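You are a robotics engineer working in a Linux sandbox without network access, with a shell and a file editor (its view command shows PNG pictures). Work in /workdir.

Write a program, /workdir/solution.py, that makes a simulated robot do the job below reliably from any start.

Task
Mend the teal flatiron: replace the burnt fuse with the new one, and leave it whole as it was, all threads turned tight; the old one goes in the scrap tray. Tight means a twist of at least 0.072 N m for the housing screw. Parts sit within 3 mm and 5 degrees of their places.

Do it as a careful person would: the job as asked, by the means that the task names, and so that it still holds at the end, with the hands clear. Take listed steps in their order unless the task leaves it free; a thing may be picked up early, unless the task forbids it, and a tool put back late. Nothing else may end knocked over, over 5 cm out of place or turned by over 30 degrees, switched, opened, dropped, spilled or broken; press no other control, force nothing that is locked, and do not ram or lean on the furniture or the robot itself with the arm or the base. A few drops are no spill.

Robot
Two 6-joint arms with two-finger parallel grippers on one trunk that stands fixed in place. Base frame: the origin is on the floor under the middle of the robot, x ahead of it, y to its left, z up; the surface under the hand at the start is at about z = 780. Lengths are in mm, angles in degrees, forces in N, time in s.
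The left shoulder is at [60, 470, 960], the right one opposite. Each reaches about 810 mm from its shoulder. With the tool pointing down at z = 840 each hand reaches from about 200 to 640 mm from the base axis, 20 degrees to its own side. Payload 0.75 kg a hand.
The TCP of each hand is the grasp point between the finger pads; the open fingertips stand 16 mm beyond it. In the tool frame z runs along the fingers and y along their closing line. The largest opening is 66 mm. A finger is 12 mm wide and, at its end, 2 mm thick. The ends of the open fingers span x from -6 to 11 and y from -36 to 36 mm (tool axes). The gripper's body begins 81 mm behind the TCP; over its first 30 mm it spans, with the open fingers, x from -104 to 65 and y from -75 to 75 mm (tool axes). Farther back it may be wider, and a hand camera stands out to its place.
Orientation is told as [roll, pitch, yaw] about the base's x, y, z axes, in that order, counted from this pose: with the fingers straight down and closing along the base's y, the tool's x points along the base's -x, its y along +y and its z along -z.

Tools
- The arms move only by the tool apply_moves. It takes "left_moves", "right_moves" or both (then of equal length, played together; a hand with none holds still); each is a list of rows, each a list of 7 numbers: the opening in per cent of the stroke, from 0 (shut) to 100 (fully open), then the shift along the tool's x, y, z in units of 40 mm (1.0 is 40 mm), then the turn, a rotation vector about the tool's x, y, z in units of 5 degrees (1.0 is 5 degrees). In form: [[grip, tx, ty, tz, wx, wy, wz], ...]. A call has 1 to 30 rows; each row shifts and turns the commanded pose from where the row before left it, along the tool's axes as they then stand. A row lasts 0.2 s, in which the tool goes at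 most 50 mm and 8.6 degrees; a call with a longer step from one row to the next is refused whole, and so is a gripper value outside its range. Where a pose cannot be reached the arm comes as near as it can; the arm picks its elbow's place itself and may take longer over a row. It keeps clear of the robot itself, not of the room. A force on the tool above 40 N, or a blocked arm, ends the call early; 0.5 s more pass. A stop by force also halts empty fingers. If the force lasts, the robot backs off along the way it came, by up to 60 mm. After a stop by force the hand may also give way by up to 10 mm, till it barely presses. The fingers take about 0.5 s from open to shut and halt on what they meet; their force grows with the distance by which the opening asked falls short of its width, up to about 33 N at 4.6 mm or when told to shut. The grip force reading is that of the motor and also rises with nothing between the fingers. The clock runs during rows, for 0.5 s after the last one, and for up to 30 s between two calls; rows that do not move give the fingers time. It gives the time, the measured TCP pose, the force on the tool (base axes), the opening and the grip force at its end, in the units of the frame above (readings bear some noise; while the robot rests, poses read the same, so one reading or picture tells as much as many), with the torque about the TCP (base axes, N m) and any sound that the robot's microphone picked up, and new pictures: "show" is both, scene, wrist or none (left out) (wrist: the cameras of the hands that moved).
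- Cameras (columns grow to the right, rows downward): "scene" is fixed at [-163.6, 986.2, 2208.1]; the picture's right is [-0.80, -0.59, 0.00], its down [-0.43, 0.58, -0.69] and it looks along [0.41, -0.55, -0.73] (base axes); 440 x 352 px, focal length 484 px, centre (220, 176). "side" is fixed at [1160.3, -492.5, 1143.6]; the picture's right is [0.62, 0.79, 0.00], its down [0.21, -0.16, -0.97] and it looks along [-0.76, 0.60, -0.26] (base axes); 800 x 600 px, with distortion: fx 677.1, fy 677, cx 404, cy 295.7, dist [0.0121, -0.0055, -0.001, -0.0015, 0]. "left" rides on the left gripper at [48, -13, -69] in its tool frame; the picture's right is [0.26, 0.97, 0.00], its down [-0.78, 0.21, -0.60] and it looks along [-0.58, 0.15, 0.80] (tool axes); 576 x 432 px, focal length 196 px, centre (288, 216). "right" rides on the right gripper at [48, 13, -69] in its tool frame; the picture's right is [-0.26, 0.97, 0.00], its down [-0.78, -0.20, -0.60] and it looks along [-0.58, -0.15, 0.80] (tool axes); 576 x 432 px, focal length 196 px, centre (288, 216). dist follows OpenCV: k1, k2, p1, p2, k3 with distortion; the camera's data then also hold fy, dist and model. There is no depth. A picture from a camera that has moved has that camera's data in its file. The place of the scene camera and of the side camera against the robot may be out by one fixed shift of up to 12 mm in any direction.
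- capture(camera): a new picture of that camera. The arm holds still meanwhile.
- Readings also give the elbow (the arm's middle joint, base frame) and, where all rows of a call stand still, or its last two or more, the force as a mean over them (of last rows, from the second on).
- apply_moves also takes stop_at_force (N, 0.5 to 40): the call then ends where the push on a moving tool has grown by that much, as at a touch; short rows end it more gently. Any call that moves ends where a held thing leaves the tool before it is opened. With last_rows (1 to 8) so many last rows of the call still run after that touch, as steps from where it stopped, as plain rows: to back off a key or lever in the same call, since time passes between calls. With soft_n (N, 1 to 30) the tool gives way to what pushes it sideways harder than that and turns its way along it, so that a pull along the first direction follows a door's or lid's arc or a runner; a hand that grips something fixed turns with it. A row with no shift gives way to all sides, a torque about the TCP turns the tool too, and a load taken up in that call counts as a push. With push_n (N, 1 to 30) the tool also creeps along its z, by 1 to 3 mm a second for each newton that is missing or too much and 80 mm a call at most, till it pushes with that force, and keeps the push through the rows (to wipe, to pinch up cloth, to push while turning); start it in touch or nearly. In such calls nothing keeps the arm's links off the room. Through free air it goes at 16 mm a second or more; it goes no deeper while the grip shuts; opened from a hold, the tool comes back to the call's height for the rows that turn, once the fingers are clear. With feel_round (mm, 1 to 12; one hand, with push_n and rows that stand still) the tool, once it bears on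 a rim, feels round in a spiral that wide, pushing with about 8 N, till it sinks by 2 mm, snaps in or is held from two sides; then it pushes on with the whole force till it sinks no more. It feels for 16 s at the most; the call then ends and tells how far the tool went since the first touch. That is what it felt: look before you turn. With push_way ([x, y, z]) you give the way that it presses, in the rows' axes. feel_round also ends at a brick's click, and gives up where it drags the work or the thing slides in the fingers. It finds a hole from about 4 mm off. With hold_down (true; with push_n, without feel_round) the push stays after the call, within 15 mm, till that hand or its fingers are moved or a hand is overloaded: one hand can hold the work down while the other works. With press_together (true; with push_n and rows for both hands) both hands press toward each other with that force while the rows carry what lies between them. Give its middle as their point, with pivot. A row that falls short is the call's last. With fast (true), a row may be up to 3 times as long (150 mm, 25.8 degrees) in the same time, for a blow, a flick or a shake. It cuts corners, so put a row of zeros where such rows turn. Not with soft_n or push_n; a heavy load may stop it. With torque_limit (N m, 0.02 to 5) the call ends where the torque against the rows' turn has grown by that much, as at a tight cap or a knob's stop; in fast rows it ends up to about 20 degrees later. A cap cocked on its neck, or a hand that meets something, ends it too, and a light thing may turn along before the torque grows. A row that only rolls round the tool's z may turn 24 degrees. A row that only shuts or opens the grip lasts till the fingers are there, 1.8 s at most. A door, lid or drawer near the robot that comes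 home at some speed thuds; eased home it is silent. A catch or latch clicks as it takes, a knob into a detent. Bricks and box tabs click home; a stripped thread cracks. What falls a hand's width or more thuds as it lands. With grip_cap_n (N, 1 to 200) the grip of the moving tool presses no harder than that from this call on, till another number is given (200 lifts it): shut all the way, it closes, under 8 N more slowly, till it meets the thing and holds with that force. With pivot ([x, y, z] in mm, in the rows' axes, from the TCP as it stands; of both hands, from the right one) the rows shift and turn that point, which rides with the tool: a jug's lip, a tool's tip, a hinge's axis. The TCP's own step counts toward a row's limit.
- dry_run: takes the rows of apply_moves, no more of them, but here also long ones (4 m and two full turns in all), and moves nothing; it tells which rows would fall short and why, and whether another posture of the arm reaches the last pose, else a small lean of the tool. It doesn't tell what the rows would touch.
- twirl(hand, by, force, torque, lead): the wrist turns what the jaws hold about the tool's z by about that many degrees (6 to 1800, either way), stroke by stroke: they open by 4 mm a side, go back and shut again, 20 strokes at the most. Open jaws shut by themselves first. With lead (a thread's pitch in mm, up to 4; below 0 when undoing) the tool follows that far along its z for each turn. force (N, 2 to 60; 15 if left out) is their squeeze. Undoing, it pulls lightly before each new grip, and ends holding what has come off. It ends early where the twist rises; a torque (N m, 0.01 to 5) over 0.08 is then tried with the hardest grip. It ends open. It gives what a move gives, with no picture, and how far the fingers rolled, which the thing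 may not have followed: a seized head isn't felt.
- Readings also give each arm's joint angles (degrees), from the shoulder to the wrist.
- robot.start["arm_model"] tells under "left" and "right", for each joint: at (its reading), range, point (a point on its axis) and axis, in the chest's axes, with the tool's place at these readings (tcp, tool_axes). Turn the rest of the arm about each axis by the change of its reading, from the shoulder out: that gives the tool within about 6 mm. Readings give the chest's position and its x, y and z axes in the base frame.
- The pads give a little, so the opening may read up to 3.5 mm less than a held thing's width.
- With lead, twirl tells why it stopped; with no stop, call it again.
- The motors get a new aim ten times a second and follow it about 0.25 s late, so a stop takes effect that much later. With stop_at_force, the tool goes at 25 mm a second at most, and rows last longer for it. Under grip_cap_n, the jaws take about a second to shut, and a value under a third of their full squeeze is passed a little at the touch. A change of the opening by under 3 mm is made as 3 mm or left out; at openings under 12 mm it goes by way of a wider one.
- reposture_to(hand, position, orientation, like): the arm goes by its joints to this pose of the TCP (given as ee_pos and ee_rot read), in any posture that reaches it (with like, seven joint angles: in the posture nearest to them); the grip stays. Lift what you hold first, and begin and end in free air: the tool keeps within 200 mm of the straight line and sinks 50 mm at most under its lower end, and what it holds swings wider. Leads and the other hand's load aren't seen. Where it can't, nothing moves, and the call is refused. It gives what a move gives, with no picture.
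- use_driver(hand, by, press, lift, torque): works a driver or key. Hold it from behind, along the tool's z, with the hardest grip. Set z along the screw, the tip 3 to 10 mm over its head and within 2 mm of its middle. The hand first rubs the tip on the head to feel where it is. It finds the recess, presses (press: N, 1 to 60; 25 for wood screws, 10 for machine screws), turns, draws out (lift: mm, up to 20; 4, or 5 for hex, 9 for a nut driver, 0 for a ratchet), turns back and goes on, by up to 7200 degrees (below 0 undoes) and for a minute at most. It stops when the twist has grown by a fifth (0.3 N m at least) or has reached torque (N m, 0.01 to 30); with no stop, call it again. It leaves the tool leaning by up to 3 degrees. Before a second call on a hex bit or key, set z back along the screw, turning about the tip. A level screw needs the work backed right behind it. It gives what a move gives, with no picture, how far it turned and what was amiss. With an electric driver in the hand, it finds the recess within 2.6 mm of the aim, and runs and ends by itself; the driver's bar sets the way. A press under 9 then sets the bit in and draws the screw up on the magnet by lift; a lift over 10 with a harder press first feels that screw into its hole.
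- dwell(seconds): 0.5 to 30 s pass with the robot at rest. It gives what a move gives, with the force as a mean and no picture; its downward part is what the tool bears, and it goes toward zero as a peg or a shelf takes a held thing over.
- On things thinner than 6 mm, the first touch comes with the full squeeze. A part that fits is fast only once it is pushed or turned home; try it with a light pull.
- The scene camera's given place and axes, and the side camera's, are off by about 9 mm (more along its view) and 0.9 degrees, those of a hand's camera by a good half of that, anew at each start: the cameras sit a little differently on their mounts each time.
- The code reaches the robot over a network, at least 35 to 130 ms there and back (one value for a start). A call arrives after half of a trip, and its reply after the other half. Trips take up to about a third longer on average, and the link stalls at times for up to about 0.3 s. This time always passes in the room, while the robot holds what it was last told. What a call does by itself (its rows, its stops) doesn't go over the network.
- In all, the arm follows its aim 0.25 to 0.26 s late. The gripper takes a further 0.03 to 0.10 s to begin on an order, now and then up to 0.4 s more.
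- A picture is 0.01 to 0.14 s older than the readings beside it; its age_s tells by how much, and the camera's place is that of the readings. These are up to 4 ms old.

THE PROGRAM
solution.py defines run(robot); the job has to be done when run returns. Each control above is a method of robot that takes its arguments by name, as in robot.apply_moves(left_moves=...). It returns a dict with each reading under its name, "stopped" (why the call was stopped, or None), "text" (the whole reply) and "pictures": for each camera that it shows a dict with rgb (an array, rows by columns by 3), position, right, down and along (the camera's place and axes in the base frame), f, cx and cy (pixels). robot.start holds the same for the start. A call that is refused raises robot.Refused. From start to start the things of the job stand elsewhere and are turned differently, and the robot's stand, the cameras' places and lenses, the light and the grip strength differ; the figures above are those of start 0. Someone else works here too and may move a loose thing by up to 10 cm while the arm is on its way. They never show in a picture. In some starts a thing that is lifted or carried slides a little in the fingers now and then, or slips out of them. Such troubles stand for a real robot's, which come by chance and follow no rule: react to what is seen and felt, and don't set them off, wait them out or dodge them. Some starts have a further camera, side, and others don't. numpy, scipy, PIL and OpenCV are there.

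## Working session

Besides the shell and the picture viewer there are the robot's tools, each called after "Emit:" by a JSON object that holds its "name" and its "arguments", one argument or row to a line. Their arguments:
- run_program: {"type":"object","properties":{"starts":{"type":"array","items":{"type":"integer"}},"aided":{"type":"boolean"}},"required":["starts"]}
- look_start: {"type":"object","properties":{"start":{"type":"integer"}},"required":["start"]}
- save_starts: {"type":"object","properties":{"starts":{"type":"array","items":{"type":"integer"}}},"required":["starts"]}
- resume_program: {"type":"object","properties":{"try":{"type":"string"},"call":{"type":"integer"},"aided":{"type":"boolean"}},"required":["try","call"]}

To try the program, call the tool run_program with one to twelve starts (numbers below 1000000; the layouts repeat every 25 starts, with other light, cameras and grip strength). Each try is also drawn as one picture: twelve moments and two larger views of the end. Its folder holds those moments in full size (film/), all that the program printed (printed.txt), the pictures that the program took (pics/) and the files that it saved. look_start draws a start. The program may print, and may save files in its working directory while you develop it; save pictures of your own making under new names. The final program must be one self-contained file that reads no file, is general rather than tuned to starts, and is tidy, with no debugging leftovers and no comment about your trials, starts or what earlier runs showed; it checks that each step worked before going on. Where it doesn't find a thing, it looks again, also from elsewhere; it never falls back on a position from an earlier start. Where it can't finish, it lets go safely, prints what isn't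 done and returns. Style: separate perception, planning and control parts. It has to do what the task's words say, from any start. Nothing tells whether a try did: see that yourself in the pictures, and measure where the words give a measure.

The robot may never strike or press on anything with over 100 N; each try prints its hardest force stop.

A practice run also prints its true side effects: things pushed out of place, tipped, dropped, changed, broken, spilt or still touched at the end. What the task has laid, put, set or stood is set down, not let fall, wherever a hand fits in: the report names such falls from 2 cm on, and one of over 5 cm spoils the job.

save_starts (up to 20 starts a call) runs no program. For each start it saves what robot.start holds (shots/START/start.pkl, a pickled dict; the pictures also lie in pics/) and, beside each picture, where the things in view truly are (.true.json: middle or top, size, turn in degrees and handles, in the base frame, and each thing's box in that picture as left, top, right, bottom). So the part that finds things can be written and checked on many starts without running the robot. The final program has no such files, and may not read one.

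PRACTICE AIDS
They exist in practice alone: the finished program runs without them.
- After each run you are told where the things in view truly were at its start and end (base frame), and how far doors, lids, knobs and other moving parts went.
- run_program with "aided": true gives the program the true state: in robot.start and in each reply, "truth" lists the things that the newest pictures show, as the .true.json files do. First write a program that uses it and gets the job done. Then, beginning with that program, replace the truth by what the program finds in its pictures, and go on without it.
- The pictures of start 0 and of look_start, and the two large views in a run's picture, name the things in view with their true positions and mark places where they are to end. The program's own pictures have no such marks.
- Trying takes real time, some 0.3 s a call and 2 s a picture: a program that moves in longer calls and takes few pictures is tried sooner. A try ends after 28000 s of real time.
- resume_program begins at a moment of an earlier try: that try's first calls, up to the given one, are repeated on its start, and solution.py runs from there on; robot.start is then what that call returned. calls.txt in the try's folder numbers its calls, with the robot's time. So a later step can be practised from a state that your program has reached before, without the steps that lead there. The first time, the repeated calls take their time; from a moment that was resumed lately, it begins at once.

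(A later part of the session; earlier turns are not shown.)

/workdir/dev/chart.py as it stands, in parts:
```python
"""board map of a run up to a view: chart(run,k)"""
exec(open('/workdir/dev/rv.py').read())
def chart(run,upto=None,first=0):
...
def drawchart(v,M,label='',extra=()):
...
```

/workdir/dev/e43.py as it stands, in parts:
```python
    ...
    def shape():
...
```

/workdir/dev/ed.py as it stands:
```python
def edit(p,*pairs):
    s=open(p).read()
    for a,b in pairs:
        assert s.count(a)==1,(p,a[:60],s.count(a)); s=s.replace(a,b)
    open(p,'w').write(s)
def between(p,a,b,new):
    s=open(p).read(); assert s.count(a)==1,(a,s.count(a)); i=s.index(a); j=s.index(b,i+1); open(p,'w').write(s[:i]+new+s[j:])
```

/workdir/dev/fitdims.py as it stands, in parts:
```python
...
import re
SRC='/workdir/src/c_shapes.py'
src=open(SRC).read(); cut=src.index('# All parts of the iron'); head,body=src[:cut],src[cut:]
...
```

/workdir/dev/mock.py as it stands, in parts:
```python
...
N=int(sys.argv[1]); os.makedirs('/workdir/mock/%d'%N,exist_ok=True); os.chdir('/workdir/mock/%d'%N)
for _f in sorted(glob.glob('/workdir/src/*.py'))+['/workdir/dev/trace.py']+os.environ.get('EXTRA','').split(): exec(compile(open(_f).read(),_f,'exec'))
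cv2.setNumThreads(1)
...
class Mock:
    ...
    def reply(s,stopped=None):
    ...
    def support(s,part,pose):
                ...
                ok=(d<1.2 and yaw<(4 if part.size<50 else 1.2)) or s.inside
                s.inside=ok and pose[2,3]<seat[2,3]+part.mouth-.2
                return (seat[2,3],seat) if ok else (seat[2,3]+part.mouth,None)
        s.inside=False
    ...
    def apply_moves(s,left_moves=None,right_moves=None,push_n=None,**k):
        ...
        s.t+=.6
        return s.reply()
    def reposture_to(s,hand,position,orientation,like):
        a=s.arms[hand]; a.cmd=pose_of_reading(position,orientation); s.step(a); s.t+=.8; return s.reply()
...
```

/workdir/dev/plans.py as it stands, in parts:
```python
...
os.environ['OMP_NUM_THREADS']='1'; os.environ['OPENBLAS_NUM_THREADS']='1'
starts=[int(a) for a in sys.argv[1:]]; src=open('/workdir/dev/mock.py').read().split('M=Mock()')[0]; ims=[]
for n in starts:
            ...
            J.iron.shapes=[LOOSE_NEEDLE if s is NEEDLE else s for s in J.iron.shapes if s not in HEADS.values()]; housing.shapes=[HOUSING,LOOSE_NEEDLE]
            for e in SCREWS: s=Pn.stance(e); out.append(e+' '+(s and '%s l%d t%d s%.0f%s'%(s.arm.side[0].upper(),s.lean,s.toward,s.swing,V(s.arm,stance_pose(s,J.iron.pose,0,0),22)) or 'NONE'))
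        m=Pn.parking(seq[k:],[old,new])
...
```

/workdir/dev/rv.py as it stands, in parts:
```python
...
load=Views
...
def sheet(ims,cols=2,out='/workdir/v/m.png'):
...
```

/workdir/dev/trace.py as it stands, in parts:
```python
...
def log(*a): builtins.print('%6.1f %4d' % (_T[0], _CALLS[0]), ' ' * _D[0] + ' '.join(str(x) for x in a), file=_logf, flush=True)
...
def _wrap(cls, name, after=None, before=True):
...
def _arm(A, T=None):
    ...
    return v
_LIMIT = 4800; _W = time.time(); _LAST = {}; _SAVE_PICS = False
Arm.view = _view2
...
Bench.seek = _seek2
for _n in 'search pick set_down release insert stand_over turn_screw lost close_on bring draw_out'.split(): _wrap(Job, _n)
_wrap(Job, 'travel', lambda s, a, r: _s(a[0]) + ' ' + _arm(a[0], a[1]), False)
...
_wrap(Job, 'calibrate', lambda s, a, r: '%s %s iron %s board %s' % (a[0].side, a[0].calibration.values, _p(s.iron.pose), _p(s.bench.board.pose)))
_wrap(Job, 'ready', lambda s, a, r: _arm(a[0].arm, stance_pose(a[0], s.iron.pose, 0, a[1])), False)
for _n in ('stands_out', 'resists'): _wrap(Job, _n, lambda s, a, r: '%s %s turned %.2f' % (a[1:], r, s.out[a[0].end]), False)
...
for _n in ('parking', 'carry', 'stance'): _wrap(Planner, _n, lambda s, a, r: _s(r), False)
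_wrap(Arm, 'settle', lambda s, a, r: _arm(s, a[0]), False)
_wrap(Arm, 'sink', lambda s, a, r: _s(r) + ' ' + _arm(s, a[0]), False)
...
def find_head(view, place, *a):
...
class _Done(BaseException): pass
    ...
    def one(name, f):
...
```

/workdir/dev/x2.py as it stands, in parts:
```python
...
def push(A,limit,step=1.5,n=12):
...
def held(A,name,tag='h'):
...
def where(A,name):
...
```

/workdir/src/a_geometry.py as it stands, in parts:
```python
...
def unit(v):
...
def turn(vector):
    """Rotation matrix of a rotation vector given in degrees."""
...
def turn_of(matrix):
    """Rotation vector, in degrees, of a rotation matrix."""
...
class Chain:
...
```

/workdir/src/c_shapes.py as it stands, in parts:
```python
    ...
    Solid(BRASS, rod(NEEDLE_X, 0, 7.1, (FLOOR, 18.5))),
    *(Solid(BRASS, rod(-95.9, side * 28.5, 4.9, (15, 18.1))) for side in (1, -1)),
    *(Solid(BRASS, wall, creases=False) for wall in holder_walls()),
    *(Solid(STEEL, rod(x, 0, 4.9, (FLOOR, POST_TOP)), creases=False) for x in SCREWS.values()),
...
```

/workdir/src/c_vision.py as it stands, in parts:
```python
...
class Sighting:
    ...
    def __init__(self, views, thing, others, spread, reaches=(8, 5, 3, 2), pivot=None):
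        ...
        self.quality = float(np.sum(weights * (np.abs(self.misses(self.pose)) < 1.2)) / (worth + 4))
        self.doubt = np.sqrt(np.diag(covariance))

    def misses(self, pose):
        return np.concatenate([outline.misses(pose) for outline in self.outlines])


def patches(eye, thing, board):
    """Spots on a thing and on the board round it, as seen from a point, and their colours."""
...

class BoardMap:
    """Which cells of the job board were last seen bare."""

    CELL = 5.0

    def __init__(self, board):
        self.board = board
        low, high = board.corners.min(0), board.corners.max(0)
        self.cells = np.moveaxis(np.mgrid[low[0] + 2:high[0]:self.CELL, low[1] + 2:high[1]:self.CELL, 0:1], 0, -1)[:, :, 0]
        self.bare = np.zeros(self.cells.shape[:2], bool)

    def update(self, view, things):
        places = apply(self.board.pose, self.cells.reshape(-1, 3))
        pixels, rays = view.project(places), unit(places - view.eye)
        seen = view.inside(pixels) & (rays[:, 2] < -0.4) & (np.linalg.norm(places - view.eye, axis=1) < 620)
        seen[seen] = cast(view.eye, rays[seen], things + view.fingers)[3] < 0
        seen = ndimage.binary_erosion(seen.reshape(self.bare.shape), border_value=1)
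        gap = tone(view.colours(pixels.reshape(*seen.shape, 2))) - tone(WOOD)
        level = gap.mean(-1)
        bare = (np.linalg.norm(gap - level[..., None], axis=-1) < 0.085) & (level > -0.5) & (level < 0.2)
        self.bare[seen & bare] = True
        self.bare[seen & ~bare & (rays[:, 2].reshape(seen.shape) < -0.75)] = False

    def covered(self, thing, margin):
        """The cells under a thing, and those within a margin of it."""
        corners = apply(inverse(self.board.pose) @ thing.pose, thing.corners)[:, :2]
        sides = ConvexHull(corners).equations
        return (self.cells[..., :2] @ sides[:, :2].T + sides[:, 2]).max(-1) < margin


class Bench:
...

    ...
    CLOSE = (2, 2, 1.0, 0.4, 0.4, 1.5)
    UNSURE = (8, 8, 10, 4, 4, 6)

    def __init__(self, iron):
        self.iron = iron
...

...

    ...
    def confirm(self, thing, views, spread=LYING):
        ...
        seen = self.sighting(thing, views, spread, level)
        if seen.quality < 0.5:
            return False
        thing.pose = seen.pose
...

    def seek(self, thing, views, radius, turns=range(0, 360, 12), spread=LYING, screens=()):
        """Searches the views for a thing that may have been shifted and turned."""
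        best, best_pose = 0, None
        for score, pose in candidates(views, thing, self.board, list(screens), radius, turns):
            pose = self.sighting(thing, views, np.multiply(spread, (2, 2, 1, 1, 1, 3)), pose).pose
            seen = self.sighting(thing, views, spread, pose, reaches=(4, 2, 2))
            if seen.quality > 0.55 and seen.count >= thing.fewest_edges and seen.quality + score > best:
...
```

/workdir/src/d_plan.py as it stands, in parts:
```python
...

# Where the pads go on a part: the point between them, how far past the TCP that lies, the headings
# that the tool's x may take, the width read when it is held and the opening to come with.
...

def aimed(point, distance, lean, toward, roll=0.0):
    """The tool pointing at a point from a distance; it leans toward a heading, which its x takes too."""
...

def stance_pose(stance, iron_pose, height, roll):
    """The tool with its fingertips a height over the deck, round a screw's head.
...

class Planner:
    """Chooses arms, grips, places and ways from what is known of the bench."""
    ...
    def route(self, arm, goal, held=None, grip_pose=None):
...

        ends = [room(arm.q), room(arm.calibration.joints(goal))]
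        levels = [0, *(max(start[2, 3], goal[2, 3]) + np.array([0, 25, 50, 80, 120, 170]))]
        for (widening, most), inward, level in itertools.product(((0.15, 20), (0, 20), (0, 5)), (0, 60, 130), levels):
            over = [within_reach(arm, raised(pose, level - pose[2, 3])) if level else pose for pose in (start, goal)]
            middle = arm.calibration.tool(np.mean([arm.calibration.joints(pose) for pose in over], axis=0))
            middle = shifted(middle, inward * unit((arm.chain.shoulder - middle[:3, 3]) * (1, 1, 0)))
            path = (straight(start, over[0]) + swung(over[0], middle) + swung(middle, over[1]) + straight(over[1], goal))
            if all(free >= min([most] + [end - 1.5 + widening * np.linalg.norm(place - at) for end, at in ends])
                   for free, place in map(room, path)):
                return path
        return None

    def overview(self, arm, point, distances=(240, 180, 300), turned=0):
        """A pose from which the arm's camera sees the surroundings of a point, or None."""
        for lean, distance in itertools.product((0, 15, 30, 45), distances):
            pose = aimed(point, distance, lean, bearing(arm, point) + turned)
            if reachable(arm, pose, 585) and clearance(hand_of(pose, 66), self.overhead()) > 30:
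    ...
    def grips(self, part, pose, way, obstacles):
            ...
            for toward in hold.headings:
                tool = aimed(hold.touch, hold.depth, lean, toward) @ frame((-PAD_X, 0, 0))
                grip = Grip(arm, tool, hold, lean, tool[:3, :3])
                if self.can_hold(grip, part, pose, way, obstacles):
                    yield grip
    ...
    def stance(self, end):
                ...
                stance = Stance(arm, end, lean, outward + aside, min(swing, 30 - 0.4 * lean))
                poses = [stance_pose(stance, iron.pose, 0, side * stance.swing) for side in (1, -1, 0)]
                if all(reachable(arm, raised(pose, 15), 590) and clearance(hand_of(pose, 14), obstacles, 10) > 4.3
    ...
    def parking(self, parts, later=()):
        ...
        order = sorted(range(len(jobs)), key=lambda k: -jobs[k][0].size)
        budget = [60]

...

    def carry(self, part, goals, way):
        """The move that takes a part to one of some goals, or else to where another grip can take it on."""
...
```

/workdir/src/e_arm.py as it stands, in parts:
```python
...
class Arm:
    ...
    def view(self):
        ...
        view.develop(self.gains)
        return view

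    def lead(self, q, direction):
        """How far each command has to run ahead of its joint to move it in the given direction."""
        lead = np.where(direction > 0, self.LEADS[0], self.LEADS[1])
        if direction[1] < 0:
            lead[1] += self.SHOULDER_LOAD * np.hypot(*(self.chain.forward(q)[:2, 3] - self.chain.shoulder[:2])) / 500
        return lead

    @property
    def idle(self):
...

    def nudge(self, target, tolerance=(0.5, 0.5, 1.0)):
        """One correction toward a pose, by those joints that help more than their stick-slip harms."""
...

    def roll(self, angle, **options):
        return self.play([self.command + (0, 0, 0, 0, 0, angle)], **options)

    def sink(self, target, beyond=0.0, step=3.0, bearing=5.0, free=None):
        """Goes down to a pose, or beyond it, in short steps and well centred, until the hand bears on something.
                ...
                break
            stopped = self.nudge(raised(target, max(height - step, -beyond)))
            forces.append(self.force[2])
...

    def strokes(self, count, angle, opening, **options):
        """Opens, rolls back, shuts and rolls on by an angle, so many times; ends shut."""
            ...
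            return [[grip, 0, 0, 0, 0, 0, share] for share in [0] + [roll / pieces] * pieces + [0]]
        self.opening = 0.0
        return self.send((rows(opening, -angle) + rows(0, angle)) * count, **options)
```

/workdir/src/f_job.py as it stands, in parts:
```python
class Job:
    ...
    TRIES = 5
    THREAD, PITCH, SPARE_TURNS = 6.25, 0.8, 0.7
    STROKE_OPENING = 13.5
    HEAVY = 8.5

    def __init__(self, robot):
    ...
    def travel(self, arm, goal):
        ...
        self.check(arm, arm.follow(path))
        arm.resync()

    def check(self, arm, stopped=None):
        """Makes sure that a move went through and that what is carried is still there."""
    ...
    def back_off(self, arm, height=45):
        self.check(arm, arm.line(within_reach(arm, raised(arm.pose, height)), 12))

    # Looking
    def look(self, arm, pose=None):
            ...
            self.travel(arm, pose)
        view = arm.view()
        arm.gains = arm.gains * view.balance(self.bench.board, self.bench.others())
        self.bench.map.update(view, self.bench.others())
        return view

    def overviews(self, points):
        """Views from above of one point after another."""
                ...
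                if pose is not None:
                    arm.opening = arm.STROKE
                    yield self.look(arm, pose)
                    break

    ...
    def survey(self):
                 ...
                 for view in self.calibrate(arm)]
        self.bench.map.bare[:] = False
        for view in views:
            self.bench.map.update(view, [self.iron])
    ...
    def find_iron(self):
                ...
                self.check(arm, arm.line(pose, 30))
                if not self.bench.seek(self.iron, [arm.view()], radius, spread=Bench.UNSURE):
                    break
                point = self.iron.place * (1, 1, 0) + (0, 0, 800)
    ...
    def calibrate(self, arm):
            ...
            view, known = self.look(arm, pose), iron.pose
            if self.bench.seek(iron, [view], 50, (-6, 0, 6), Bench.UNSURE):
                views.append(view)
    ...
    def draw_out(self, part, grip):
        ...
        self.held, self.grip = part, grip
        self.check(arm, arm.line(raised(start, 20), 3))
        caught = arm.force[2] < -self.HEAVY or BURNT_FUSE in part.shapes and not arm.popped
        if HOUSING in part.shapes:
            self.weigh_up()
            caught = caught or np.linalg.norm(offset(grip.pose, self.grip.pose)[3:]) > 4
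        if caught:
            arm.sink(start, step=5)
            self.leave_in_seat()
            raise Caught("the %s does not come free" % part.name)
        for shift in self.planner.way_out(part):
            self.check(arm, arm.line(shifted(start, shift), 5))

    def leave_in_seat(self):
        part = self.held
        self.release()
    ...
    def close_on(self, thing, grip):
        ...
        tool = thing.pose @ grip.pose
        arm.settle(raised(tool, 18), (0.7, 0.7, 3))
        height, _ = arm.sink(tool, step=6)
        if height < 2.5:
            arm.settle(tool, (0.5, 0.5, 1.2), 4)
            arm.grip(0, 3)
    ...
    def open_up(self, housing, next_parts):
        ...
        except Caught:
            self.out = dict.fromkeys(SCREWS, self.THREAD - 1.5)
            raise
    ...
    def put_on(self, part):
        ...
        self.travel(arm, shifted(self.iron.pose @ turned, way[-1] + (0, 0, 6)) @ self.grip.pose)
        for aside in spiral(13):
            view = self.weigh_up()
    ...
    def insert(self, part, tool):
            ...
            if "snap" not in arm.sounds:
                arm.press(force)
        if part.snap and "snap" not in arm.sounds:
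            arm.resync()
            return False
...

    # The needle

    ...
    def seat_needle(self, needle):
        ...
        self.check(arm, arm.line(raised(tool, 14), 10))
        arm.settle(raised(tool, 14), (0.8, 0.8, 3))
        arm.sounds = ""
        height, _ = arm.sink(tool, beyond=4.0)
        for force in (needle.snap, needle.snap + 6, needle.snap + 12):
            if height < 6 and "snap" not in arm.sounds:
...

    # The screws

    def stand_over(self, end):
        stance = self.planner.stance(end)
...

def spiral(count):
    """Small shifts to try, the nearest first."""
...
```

```bash
cd /workdir
ls src; cat > /tmp/e.py <<'E'
import sys; sys.path.insert(0,'/workdir/dev')
from ed import *
import glob
S=glob.glob('/workdir/src/c_shapes.py')[0]; V='/workdir/src/c_vision.py'
edit(S,("    *(Solid(BRASS, rod(-95.9, side * 28.5, 4.9, (15, 18.1))) for side in (1, -1)),\n",
        "    *(Solid(BRASS, mark(-95.9, side * 28.5, 3.4, 19.0)) for side in (1, -1)),\n"))
between(V,'class BoardMap:','    def covered(','''class BoardMap:
    """Which cells of the job board were last seen bare."""

    CELL = 5.0

    def __init__(self, board):
        self.board = board
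        low, high = board.corners.min(0), board.corners.max(0)
        grid = np.mgrid[low[0] + 2:high[0]:self.CELL, low[1] + 2:high[1]:self.CELL, 0:1]
        self.cells = np.moveaxis(grid, 0, -1)[:, :, 0]
        self.bare = np.zeros(self.cells.shape[:2], bool)
        self.steepness = np.zeros(self.bare.shape)

    def update(self, view, things):
        """Takes in a view, except where one from more straight above has told already."""
        places = apply(self.board.pose, self.cells)
        rays = unit(places - view.eye)
        seen = view.inside(view.project(places)) & (np.linalg.norm(places - view.eye, axis=2) < 620)
        seen[seen] = cast(view.eye, rays[seen], things + view.fingers)[3] < 0
        steepness = -rays[..., 2]
        seen = ndimage.binary_erosion(seen, iterations=2, border_value=1)
        seen &= steepness > np.clip(self.steepness, 0.4, 0.8)
        spots = places[:, :, None] + box((-2, 0, 2), (-2, 0, 2), (0,))
        gap = tone(view.colours(view.project(spots))) - tone(WOOD)
        levels = gap.mean(-1)
        level, hue = levels.mean(-1), np.linalg.norm((gap - levels[..., None]).mean(-2), axis=-1)
        bare = (hue < 0.085) & (level > -0.5) & (level < 0.2) & (np.ptp(levels, axis=-1) < 0.2)
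        self.bare[seen], self.steepness[seen] = bare[seen], steepness[seen]

''')
edit(V,('''        self.doubt = np.sqrt(np.diag(covariance))

''','''        self.doubt = np.sqrt(np.diag(covariance))

    @property
    def borne_out(self):
        return self.quality > 0.5 or self.quality > 0.38 and self.count > 200

'''),("        if seen.quality < 0.5:\n            return False","        if not seen.borne_out:\n            return False"),
('''            pose = self.sighting(thing, views, np.multiply(spread, (2, 2, 1, 1, 1, 3)), pose).pose
''','''            pose = self.sighting(thing, views, np.multiply(spread, (2, 2, 1.5, 1.2, 1.2, 2.5)), pose,
                                 reaches=reaches).pose
'''),("spread=LYING, screens=()):","spread=LYING, reaches=(8, 5, 3, 2)):"),("self.board, list(screens), radius","self.board, [], radius"))
E
python3 /tmp/e.py; grep -n "screens" src/f_job.py src/d_plan.py
cat > /tmp/c.py <<'E'
exec(open('/workdir/dev/chart.py').read().split("if __name__")[0])
def chart(run,upto=None):
    V=load(run); M=None; L=open(V.dir+'/log.txt').read()
    upto=len(V)-1 if upto is None else upto
    for k in range(upto+1):
        d=V.D[k]
        if not d['values'].any() or d['held'] or d['gap']<60: continue
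        v=V[k]
        if M is None: M=BoardMap(v.bench.board)
        M.board=v.bench.board; M.update(v,v.bench.others())
    return V,V[upto],M
ims=[]
for a in ['101','103','108','105','122','104']:
    V_,v,M=chart('057_start'+a,{'104':125,'122':100}.get(a)); ims.append(drawchart(v,M,a))
sheet(ims,2)
E
python3 /tmp/c.py
```

```text
a_geometry.py
b_calib.py
c_shapes.py
c_vision.py
d_plan.py
e_arm.py
f_job.py
```

View /workdir/v/m.png

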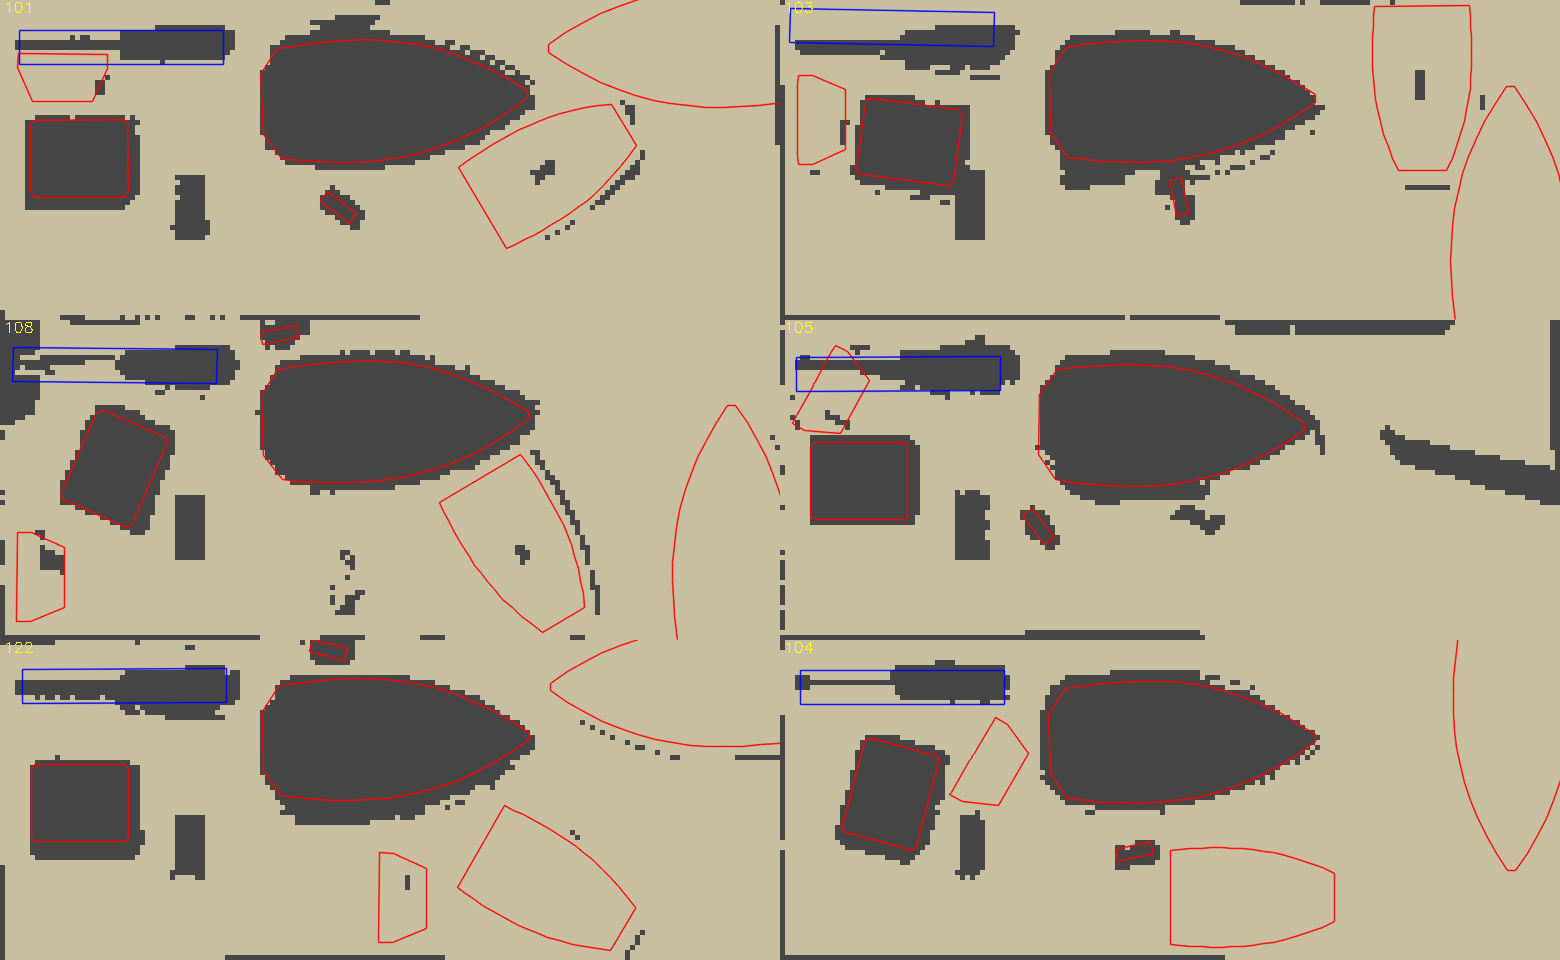

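```bash
cd /workdir && cat > /tmp/e.py <<'E'
import sys; sys.path.insert(0,'/workdir/dev')
from ed import *
P,A,J='/workdir/src/d_plan.py','/workdir/src/e_arm.py','/workdir/src/f_job.py'
between(P,"# Where the pads go on a part","def aimed(",'''# Where the pads go on a part: the point between them, how far past the TCP that lies, the headings that the
# tool's x may take, the width read when it is held, the opening to come with and how low the fingertips may go.
Hold = namedtuple("Hold", "touch depth headings width opening floor", defaults=[0.0])
# A narrow on a part's way in: how high over its seat the part meets it, and with which point.
Gate = namedtuple("Gate", "height point")
Grip = namedtuple("Grip", "arm pose hold lean rotation helper", defaults=[None])
Move = namedtuple("Move", "grip pose")
Stance = namedtuple("Stance", "arm end lean toward swing")


class Part(Thing):
    """A part of the iron, and how it is handled.

    way_out: the shifts by which it leaves its seat. snap: the push that takes it home. turns: the turns at
    which it fits. anchors: spots at which the other hand may hold the iron down while the part is pulled out.
    """

    def __init__(self, name, shapes, holds, way_out, gates, snap=0, turns=(0,), anchors=()):
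        super().__init__(shapes, np.eye(4), name)
        self.holds, self.way_out = holds, np.array(way_out, float)
        self.gates, self.snap, self.turns, self.anchors = gates, snap, turns, anchors

    def seats(self, iron_pose):
        return [moved(iron_pose, self.middle, np.array([0, 0, 0, 0, 0, angle])) for angle in self.turns]


def iron_parts():
    fuse_holds = [Hold((FUSE_X, 0, 20.5), 13, (0, 180), 35.0, 48, 17.2),
                  Hold((FUSE_X, 0, 20.5), 13, (90, -90), 11.5, 27, 17.2)]
    fuse_gates = [Gate(3, (FUSE_X, 0, FLOOR))]
    handle = [(x, 0, HANDLE_TOP) for x in (-65, -45, -25, -5)]
    heel_x, between_screws = np.mean(HEEL_FACES), np.mean(list(SCREWS.values()))
    parts = [
        Part("heel rest", [HEEL], [Hold((heel_x, 0, 96), 2, (90, -90), 13.5, 27)],
             [(0, 0, 25), (-12, 0, 40), (-20, 0, 66)], [Gate(20, (heel_x, 0, 19))], snap=21, anchors=handle),
        Part("housing", [HOUSING], [Hold((-17, 0, 123), 0, (0, 180), 29.5, 46)], [(0, 0, 54)],
             [Gate(41, (NEEDLE_X, 0, 16)), Gate(7.7, (between_screws, 0, 50))]),
        Part("tank", [TANK], [Hold((-18, side * 32, 51.5), 10.5, (0, 180), 32.5, 45) for side in (1, -1)],
             [(0, 0, 40)], [Gate(15, (-18, 0, SKIRT_TOP))]),
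        Part("skirt", [SKIRT], [Hold((-18, 0, 38.5), 10.5, (0, 180), 27.3, 42)], [(0, 0, 62)],
             [Gate(32, (between_screws, 0, 26))]),
        Part("burnt fuse", [BURNT_FUSE], fuse_holds, [(0, 0, 30)], fuse_gates, turns=(0, 180)),
        Part("new fuse", [NEW_FUSE], fuse_holds, [(0, 0, 30)], fuse_gates, snap=17, turns=(0, 180)),
        Part("needle", [NEEDLE], [Hold((NEEDLE_X, 0, 74), 10, (0, 30, -30), 21.5, 36)], [(0, 0, 25)], [], snap=16,
             anchors=handle)]
    return {part.name: part for part in parts}


''')
between(P,"def stance_pose(","class Planner:",'''def stance_pose(stance, iron_pose, roll=0.0, rise=0.0, ahead=0.7):
    """The tool with its fingertips on the deck, round a screw's head that stands out by some rise.

    The head lies only a little ahead of the axis of the roll, or the strokes would drag the iron. The tool
    leans so that the corner of the fingertips at that axis is the low one.
    """
    tool = aimed((0, 0, 0), 0, stance.lean, stance.toward, 180)
    lowest = apply(tool, TIP_CORNERS)[:, 2].min()
    head = apply(tool, (ahead, 0, (lowest + 1.9 + rise - ahead * tool[2, 0]) / tool[2, 2]))
    shift = SCREWS[stance.end] - head[0], -head[1], DECK - lowest
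    return iron_pose @ shifted(tool, shift) @ frame(rotation=turn([0, 0, roll]))


''')
edit(P,("stance_pose(stance, iron.pose, 0, side * stance.swing)","stance_pose(stance, iron.pose, side * stance.swing)"),
("""                tool = aimed(hold.touch, hold.depth, lean, toward) @ frame((-PAD_X, 0, 0))
""","""                tool = aimed(hold.touch, hold.depth, lean, toward) @ frame((-PAD_X, 0, 0))
                tool = raised(tool, max(hold.floor - apply(tool, TIP_CORNERS)[:, 2].min(), 0))
"""))
between(P,"        ends = [room(arm.q)","    def overview(",'''        ends = [room(arm.q), room(arm.calibration.joints(goal))]
        levels = [0, *(max(start[2, 3], goal[2, 3]) + np.array([0, 25, 50, 80, 120, 170]))]
        demands = (0.15, 20, 1.5), (0, 20, 1.5), (0, 5, 1.5), (0, 3, 4)
        for (widening, most, slack), back, inward, level in itertools.product(demands, (0, 40), (0, 60, 130), levels):
            clear = start @ frame((0, 0, -back))
            over = [within_reach(arm, raised(pose, max(level - pose[2, 3], 0))) for pose in (clear, goal)]
            middle = arm.calibration.tool(np.mean([arm.calibration.joints(pose) for pose in over], axis=0))
            middle = shifted(middle, inward * unit((arm.chain.shoulder - middle[:3, 3]) * (1, 1, 0)))
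            path = straight(start, clear) if back else []
            path += straight(clear, over[0]) + swung(over[0], middle) + swung(middle, over[1]) + straight(over[1], goal)
            if all(free >= min([most] + [end - slack + widening * np.linalg.norm(place - at) for end, at in ends])
                   for free, place in map(room, path)):
                return path
        return None

''')
between(P,"        budget = [60]","    def carry(",'''
        def arrange(moves, parked, used, margin, budget):
            if len(moves) == len(jobs):
                return moves
            part, grips = jobs[order[len(moves)]]
            spots = self.spots(part, self.bench.others(part) + parked, margin)
            obstacles = self.obstacles(part) + parked
            for grip in grips:
                tried = []
                for pose in spots:
                    if (len(tried) < 4 and all(np.linalg.norm(offset(pose, other)) > 45 for other in tried)
                            and self.can_hold(grip, part, pose, self.LIFT, obstacles)
                            and clearance(used, [part.at(pose)], 20) > 12):
                        if next(budget, None) is None:
                            return None
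                        tried.append(pose)
                        plan = arrange(moves + [Move(grip, pose)], parked + [part.at(pose)],
                                       used + hand_of(pose @ grip.pose, 50), margin, budget)
                        if plan:
                            return plan
            return None

        for margin, tries in ((16, 40), (11, 80), (7, 120)):
            plan = arrange([], [], hands, margin, iter(range(tries)))
            if plan:
                return plan[order.index(0)]
        return self.parking(parts[:-1], later) if len(parts) > 1 else None

''')
between(A,"    def nudge(","    def roll(",'''    def motions(self, focus):
        """How a point that rides with the tool moves, and how the tool turns, for one degree of each joint."""
        pose, jacobian = self.chain.forward(self.q, True)
        jacobian[:3] += np.radians(np.cross(jacobian[3:].T, pose[:3, :3] @ focus)).T
        return jacobian

    def error(self, target, focus):
        return offset(self.pose @ frame(focus), target @ frame(focus))

    def nudge(self, target, tolerance=(0.5, 0.5, 1.0, 0.9, 0.9, 0.6), focus=(0, 0, 0)):
        """One correction toward a pose, by those joints that help more than their stick-slip harms."""
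        scale = 1 / np.array(tolerance)
        error, jacobian = self.error(target, focus) * scale, self.motions(focus) * scale[:, None]
        best = None
        for used in itertools.product((True, False), repeat=6):
            used = np.array(used)
            change = np.zeros(6)
            change[used] = np.linalg.lstsq(jacobian[:, used], error, rcond=None)[0]
            cost = np.sum((jacobian @ change - error) ** 2) + np.sum((jacobian[:, used] * self.JUMP[used]) ** 2) * 0.5
            if used.any() and (best is None or cost < best[0]):
                best = cost, change, used
        _, change, used = best
        wanted = self.q + change + self.lead(self.q, change) - np.sign(change) * self.JUMP
        further = self.command + change * 0.8
        command = np.where(change > 0, np.maximum(wanted, further), np.minimum(wanted, further))
        command = np.where(used, command, self.command)
        return self.play([np.clip(command, self.idle - self.MOST_PULL, self.idle + self.MOST_PULL)])

    def settle(self, target, across=0.5, along=1.5, twist=0.6, focus=(0, 0, 0), tries=6):
        """Corrects the pose until the readings show it near enough: sideways, in height and in heading."""
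        tolerance = across, across, along, 0.9, 0.9, twist
        for _ in range(tries):
            if (np.abs(self.error(target, focus)) < tolerance).all() or self.force[2] > 12:
                break
            self.nudge(target, tolerance, focus)

    def thread(self, target, focus, twist):
        """Takes a point that rides with the tool down through its place at a pose, by the shoulder alone."""
        motion = self.motions(focus)[:3, 1]
        self.settle(shifted(target, 3 * motion / motion[2]), 0.3, 1.0, twist, focus, 12)
        change = np.zeros(6)
        change[1] = (self.error(target, focus)[2] - 2) / motion[2]
        return self.play([np.where(change != 0, self.q + change + self.lead(self.q, change), self.idle)])

''')
edit(A,("step=3.0, bearing=5.0, free=None):","step=3.0, bearing=5.0, free=None, focus=(0, 0, 0)):"),
("stopped = self.nudge(raised(target, max(height - step, -beyond)))","stopped = self.nudge(raised(target, max(height - step, -beyond)), focus=focus)"))
between(A,"    def strokes(","        self.opening = 0.0","""    def strokes(self, count, angle, opening, shut):
        \"\"\"Opens, rolls back, shuts and rolls on by an angle, so many times; ends shut.\"\"\"
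        def rows(grip, roll):
            pieces = max(2, int(np.ceil(abs(roll) / 23)))
            return [[grip, 0, 0, 0, 0, 0, share] for share in [0] + [roll / pieces] * pieces + [0]]
""")
edit(A,("""        self.opening = 0.0
        return self.send((rows(opening, -angle) + rows(0, angle)) * count, **options)""","""        self.opening = shut
        return self.send((rows(opening, -angle) + rows(shut, angle)) * count)"""))

edit(J,("""    THREAD, PITCH, SPARE_TURNS = 6.25, 0.8, 0.7
    STROKE_OPENING = 13.5
    HEAVY = 8.5
""","""    THREAD, PITCH = 6.15, 0.8
    STROKE_OPENING, LIGHT_GRIP, WIDE_OPENING = 13.5, 5.5, 28.0
    HEAVY = 7.3
"""),
("""        self.check(arm, arm.line(within_reach(arm, raised(arm.pose, height)), 12))
""","""        arm.resync()
        self.check(arm, arm.line(within_reach(arm, raised(arm.pose, height)), 12))
"""),
("""        self.bench.map.update(view, self.bench.others())
        return view

    def overviews""","""        return view

    def chart(self, arm, pose):
        \"\"\"Looks from a pose with the hand wide open, and notes where the board is bare.\"\"\"
        arm.opening = arm.STROKE
        view = self.look(arm, pose)
        self.bench.map.update(view, self.bench.others())
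        return view

    def overviews"""),
("""                    arm.opening = arm.STROKE
                    yield self.look(arm, pose)
""","""                    yield self.chart(arm, pose)
"""),
("""            arm.opening = arm.STROKE
            view = self.look(arm, pose)
            guess""","""            view = self.chart(arm, pose)
            guess"""),
("        self.bench.map.bare[:] = False\n",""),
("""                if not self.bench.seek(self.iron, [arm.view()], radius, spread=Bench.UNSURE):
""","""                view = arm.view()
                view.balance(self.bench.board, [self.iron])
                if not self.bench.seek(self.iron, [view], radius, spread=Bench.UNSURE, reaches=Bench.FAR):
"""),
("if self.bench.seek(iron, [view], 50, (-6, 0, 6), Bench.UNSURE):","if self.bench.seek(iron, [view], 50, (-6, 0, 6), Bench.UNSURE, Bench.FAR):"),
("arm.settle(raised(tool, 18), (0.7, 0.7, 3))","arm.settle(raised(tool, 18), 0.7, 3)"),
("arm.settle(tool, (0.5, 0.5, 1.2), 4)","arm.settle(tool, 0.5, 1.2, tries=4)"),
("arm.settle(raised(tool, 14), (0.8, 0.8, 3))","arm.settle(raised(tool, 14), 0.8, 3)"),
("""                arm.press(force)
        arm.resync()
        self.back_off(arm)""","""                arm.press(force)
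        self.back_off(arm)"""))
edit('/workdir/src/c_vision.py',("    UNSURE = (8, 8, 10, 4, 4, 6)\n","    UNSURE = (8, 8, 10, 4, 4, 6)\n    FAR = (22, 16, 12, 10, 8, 6, 5, 4, 3, 2)\n"))
between(J,"        self.check(arm, arm.line(raised(start, 20), 3))","    def leave_in_seat(",'''        self.check(arm, arm.line(raised(start, 20), 3))
        caught = BURNT_FUSE in part.shapes and not arm.popped
        if HOUSING in part.shapes:
            self.weigh_up()
            caught = np.linalg.norm(offset(grip.pose, self.grip.pose)[3:]) > 4
        for shift in self.planner.way_out(part):
            if not caught and arm.force[2] > -self.HEAVY:
                self.check(arm, arm.line(shifted(start, shift), 5))
        if caught or arm.force[2] < -self.HEAVY:
            arm.sink(start, step=5, free=0.0)
            self.leave_in_seat()
            raise Caught("the %s does not come free" % part.name)

''')
edit(J,("self.out = dict.fromkeys(SCREWS, self.THREAD - 1.5)","self.out = dict.fromkeys(SCREWS, self.THREAD - 0.5)"))
between(J,"        for aside in spiral(13):","    # The needle",'''        for gate in part.gates:
            if not any(self.insert(part, gate, turned, aside) for aside in spiral(13)):
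                self.check(arm, arm.line(shifted(self.iron.pose @ turned, way[-1]) @ self.grip.pose, 5))
                raise Mishap("the %s does not go in" % part.name)
        tool = arm.pose
        self.leave_in_seat()
        self.locate(self.iron, arm, tool, self.grip.hold.opening)

    def insert(self, part, gate, turned, aside):
        """Lowers the held part through a gate, and after the last one into its seat. Returns whether it went."""
        arm = self.grip.arm
        seen = self.bench.sighting(self.iron, [self.weigh_up()], (1.5, 1.5, 0.5, 0.2, 0.2, 1))
        if seen.quality > 0.55 and seen.count > 60:
            self.iron.pose = seen.pose
        tool = self.tool_for(shifted(self.iron.pose @ turned, aside))
        focus = apply(inverse(self.grip.pose), gate.point)
        if arm.pose[2, 3] - tool[2, 3] > gate.height + 8:
            self.check(arm, arm.line(raised(tool, gate.height + 7), 4))
        self.check(arm, arm.thread(raised(tool, gate.height), focus, np.clip(70 / part.size, 0.25, 0.8)))
        arm.sounds = ""
        if gate is part.gates[-1]:
            height, bears = arm.sink(tool, beyond=4.0, bearing=6, focus=focus)
            self.check(arm)
            went = height < 3.5 and bears and self.snap_in(arm, part.snap)
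        else:
            went = not arm.sink(raised(tool, gate.height - 11), focus=focus)[1] and self.needle_hangs()
        if not went:
            arm.resync()
            self.check(arm, arm.line(raised(tool, gate.height + 9), 4))
        return went

    def snap_in(self, arm, force):
        """Pushes what is under the hand home, if it takes a push. Returns whether it is home."""
        for more in (0, 6, 12) if force else ():
            if "snap" not in arm.sounds:
                arm.press(force + more)
        return not force or "snap" in arm.sounds

    def needle_hangs(self):
        """Whether the needle hangs in the held housing, or stands on something and is pushed up."""
        view = self.weigh_up()
        housing = Thing([HOUSING], self.held.pose)
        down, up = (Sighting([view], Thing([NEEDLE], raised(housing.pose, rise)), [housing], (1.5, 1.5, 1.5, 2, 2, 0.1))
                    for rise in (0, 9))
        return down.count < 15 or down.quality > max(up.quality, 0.4)

''')
between(J,"        for force in (needle.snap, needle.snap + 6","    # The screws",'''        home = height < 6 and self.snap_in(arm, needle.snap)
        self.back_off(arm)
        if not home:
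            raise Mishap("the needle does not snap home")

''')
between(J,"    def stand_over(","def spiral(",'''    def rise(self, end):
        return self.PITCH * np.clip(self.out[end], 0, self.THREAD)

    def at_screw(self, stance, roll=0.0, ahead=0.7):
        return stance_pose(stance, self.iron.pose, roll, self.rise(stance.end), ahead)

    def stand_over(self, end):
        """Brings a hand over a screw, and stands the screw up if it leans in its hole."""
        stance = self.planner.stance(end)
        if stance is None:
            raise Stuck("the %s screw is out of reach" % end)
        arm = stance.arm
        self.iron.shapes = [shape for shape in self.iron.shapes if shape is not HEADS[end]]
        self.locate(self.iron, arm, self.at_screw(stance), self.WIDE_OPENING)
        self.check(arm, arm.line(raised(self.at_screw(stance), 26), 12))
        for _ in range(5):
            self.check(arm, arm.line(raised(self.at_screw(stance), 16), 6))
            leaning = self.sight_screw(stance)
            if leaning is None:
                arm.opening = self.STROKE_OPENING + 2
                return stance
            self.stand_up(stance, leaning)
        self.back_off(arm, 25)
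        raise Mishap("the %s screw does not stand in its hole" % end)

    def sight_screw(self, stance):
        """Corrects the iron's pose from a view of a screw. Returns how far its head leans aside, or None."""
        view = self.look(stance.arm)
        known = self.bench.confirm(self.iron, [view], Bench.CLOSE)
        place = apply(self.iron.pose, (SCREWS[stance.end], 0, DECK + 1.6 + self.rise(stance.end)))
        found = find_head(view, place)
        if found is not None and np.linalg.norm(found - place) < 3:
            self.iron.pose = shifted(self.iron.pose, found - place)
        elif not known:
            self.back_off(stance.arm, 25)
            raise Mishap("the %s screw is not where it was" % stance.end)
        elif found is not None and self.out[stance.end] > self.THREAD - 1:
            return found - place
        return None

    def stand_up(self, stance, leaning):
        """Takes the head of a loose screw that leans in its hole between the fingers and draws it upright."""
        arm, home = stance.arm, raised(self.at_screw(stance, ahead=2.5), 2)
        ahead = unit(home[:3, 0] * (1, 1, 0))
        start = shifted(home, ahead * min(leaning @ ahead, max(leaning @ ahead - 3, 0)))
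        self.check(arm, arm.line(raised(start, 12), 6))
        arm.sink(start, step=4)
        arm.settle(start, 0.6, 0.8)
        arm.grip(self.LIGHT_GRIP + 1, 3)
        if abs(leaning @ ahead) > 1.5:
            upright = raised(shifted(start, -ahead * (leaning @ ahead)), 1)
            self.check(arm, arm.line(upright, 1.5))
            arm.settle(upright, 0.6, 1.2, tries=4)
        arm.grip(self.WIDE_OPENING, 3)

    def astray(self, arm, tool):
        """Whether the fingers stand too far from a screw's middle for a good grip."""
        error = offset(arm.pose, tool)
        return np.linalg.norm(error[:2]) > 1.7 or np.linalg.norm(error[3:]) > 2.5

    def ready(self, stance, tool, bearing):
        """Brings the open fingers round the screw's head and lets them touch the deck."""
        arm = stance.arm
        for _ in range(4):
            height = arm.pose[2, 3] - tool[2, 3]
            if height > 4 or self.astray(arm, tool):
                over = raised(tool, max(height, 4))
                arm.resync()
                self.check(arm, arm.line(over))
                arm.settle(over, 0.7, 2.5, tries=4)
            height, bears = arm.sink(tool, beyond=6, step=2.5, bearing=bearing, free=0.0)
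            if height > 3.3:
                break
            if bears and not self.astray(arm, tool):
                return
        self.back_off(arm, 25)
        raise Mishap("the fingers do not get round the %s screw" % stance.end)

    def roll_to(self, stance, roll):
        stance.arm.roll(roll - turn_of(inverse(self.at_screw(stance)) @ stance.arm.pose)[2], rest=0)

    def turn_screw(self, stance, goal, hard=False):
        """Strokes until a screw should be so many turns out.

        A free thread is run with a light grip, just off the deck. Hard strokes are short and bear on the deck.
        """
        arm, end, misses = stance.arm, stance.end, 0
        sense = np.sign(self.out[end] - goal)
        swing, ahead, shut = (12 * sense, 2.0, 0.0) if hard else (stance.swing * sense, 0.7, self.LIGHT_GRIP)
        self.roll_to(stance, swing)
        while sense * (self.out[end] - goal) > 0:
            tool = self.at_screw(stance, swing, ahead)
            if hard or misses or self.astray(arm, tool) or arm.pose[2, 3] - tool[2, 3] > 1.3:
                self.ready(stance, tool, 5 if hard else 3)
            if not hard:
                arm.resync()
            for _ in range(1 if hard else 5):
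                stopped = arm.strokes(3, 2 * swing, self.STROKE_OPENING, shut)
                misses = misses + 1 if stopped or not 6.5 < arm.gap < 10 else 0
                self.out[end] -= (not misses) * 6 * swing / 360 * 0.92 * np.cos(np.radians(stance.lean)) ** 2
                if misses or sense * (self.out[end] - goal) <= 0 or self.astray(arm, self.at_screw(stance, swing)):
                    break
            arm.grip(self.STROKE_OPENING, 1)
            if self.sight_screw(stance) is not None or misses > 3:
                self.back_off(arm, 25)
                raise Mishap("the fingers do not get the %s screw" % end)

    def resists(self, stance, sense):
        """Whether a screw holds out against two of three firm turns one way."""
        arm, stops = stance.arm, 0
        self.roll_to(stance, -11 * sense)
        self.ready(stance, self.at_screw(stance, -11 * sense, 2.0), 3)
        for tried in range(1, 4):
            arm.resync()
            arm.grip(0, 3)
            stops += 6.5 < arm.gap < 10 and "torque" in (arm.roll(22 * sense, torque_limit=0.02) or "")
            arm.grip(self.STROKE_OPENING, 1)
            if 2 in (stops, tried - stops):
                break
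            self.roll_to(stance, -11 * sense)
        return stops == 2

    def stands_out(self, stance, height):
        """Feels whether a screw's head reaches to a height over the deck."""
        arm, over = stance.arm, raised(self.at_screw(stance, ahead=2.0), height)
        arm.resync()
        self.check(arm, arm.line(over))
        arm.settle(over, 0.8, 0.6)
        arm.grip(self.LIGHT_GRIP, 3)
        there = arm.gap > 6.5
        arm.grip(self.STROKE_OPENING)
        return there

    def undo(self, end):
        free = self.THREAD + 1.2
        if self.out[end] >= free:
            return
        stance = self.stand_over(end)
        for _ in range(4 if self.out[end] < 1 else 0):
            self.turn_screw(stance, self.out[end] + 0.25, hard=True)
            if not self.resists(stance, -1):
                break
            self.out[end] = 0.0
        self.turn_screw(stance, free)
        out = self.stands_out(stance, 5.5)
        self.back_off(stance.arm, 25)
        if not out:
            self.out[end] = 0.0
            raise Mishap("the %s screw has not come out" % end)

    def do_up(self, end):
        self.out[end] = np.clip(self.out[end], 0, self.THREAD)
        stance = self.stand_over(end)
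        for goal in -0.3 - 0.7 * np.arange(6):
            self.turn_screw(stance, goal)
            if self.resists(stance, 1):
                break
        self.turn_screw(stance, self.out[end] - 0.45, hard=True)
        tight = self.resists(stance, 1)
        out = self.stands_out(stance, 4.5)
        self.back_off(stance.arm, 25)
        if out or not tight:
            self.out[end] = self.THREAD * out
            raise Mishap("the %s screw has not gone tight" % end)
        self.iron.shapes.append(HEADS[end])


''')
edit('/workdir/dev/trace.py',("_wrap(Job, 'ready', lambda s, a, r: _arm(a[0].arm, stance_pose(a[0], s.iron.pose, 0, a[1])), False)","_wrap(Job, 'ready', lambda s, a, r: _arm(a[0].arm, a[1]), False)\n_wrap(Job, 'needle_hangs', lambda s, a, r: r, False)\n_wrap(Arm, 'thread', lambda s, a, r: '%s focus e%s' % (_arm(s, a[0]), -s.error(a[0], a[1])), False)"),
("close_on bring draw_out'","close_on bring draw_out stand_up'"),
("_wrap(Arm, 'settle', lambda s, a, r: _arm(s, a[0]), False)","_wrap(Arm, 'settle', lambda s, a, r: _arm(s, a[0]) + (' focus e%s' % -s.error(a[0], a[4]) if len(a) > 4 else ''), False)"),
("_LIMIT = 4800","_LIMIT = 5400"))
edit('/workdir/dev/plans.py',("stance_pose(s,J.iron.pose,0,0),22","stance_pose(s,J.iron.pose),28"))
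M='/workdir/dev/mock.py'
edit(M,("s.inside=ok and pose[2,3]<seat[2,3]+part.mouth-.2","s.inside=ok and pose[2,3]<seat[2,3]+part.gates[0].height-.2"),("(seat[2,3]+part.mouth,None)","(seat[2,3]+part.gates[0].height,None)"),
("        s.t+=.6\n        return s.reply()","        s.t+=.6\n        if k.get('torque_limit') and a.on in s.out and s.out[a.on]<-5: a.cmd=a.chain.forward(a.q); return s.reply('the torque grew')\n        return s.reply()"))
E
python3 /tmp/e.py && cat dev/allplans.sh && (time dev/mk2.sh 5 22)
```

```text
cd /workdir; (timeout 550 python3 dev/plans.py 0 1 2 3 4 5 8 > /tmp/p1 2>&1 &  timeout 550 python3 dev/plans.py 10 12 16 17 22 23 > /tmp/p2 2>&1; wait); cat /tmp/p1 /tmp/p2
--- 5
Stopped: the nose screw has not gone tight
Not done: turn the nose screw tight; turn the rear screw tight; push the needle home; put the heel rest on
 800.8  463    MOCK overlap hand 3.0 load -2.6 at [355.1 111.4 889.6]
 968.7  573  MOCK overlap hand 3.0 load -9.4 at [355.3 112.1 882.3]
 988.0  591   MOCK overlap hand -3.5 load 3.0 at [354.9 112.4 834.9]
1259.7  752   MOCK overlap hand -3.9 load 3.0 at [345.1 225.  865.3]
1394.3  851 ** Mishap the nose screw has not gone tight
1475.3  919 ** Mishap the nose screw has not gone tight
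1556.3  987 ** Mishap the nose screw has not gone tight
1635.3 1053 ** Mishap the nose screw has not gone tight
1715.3 1120 ** Mishap the nose screw has not gone tight
1715.3 1120 ** Stuck the nose screw has not gone tight
1720.9 1122 == end wall 245
1720.9 1122 MOCK end {'heel rest': False, 'housing', 'tank', 'skirt', 'burnt fuse': False, 'new fuse', 'needle'} {'rear': (2232.0), 'nose': (-12.862278233064565)} needle False old 
--- 22
Stopped: the fingers do not get the rear screw
Not done: undo the rear screw; take the housing off; take the tank off; take the skirt off; put the burnt fuse in the scrap tray; fit the new fuse; put the skirt on; put the tank on; put the housing o
 676.3  349  ** Mishap the fingers do not get the rear screw
 861.2  465  ** Mishap the fingers do not get the rear screw
1037.4  587  ** Mishap the fingers do not get the rear screw
1085.2  623  ** Mishap the fingers do not get the rear screw
1133.0  659  ** Mishap the fingers do not get the rear screw
1133.0  659 ** Stuck the fingers do not get the rear screw
1141.2  662 == end wall 209
1141.2  662 MOCK end {'heel rest': False, 'housing', 'tank', 'skirt', 'burnt fuse', 'new fuse': False, 'needle'} {'rear': (2232.0), 'nose': (2232.0)} needle False old fuse from tra
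real	4m6.176s
user	6m19.450s
sys	1m1.222s
```

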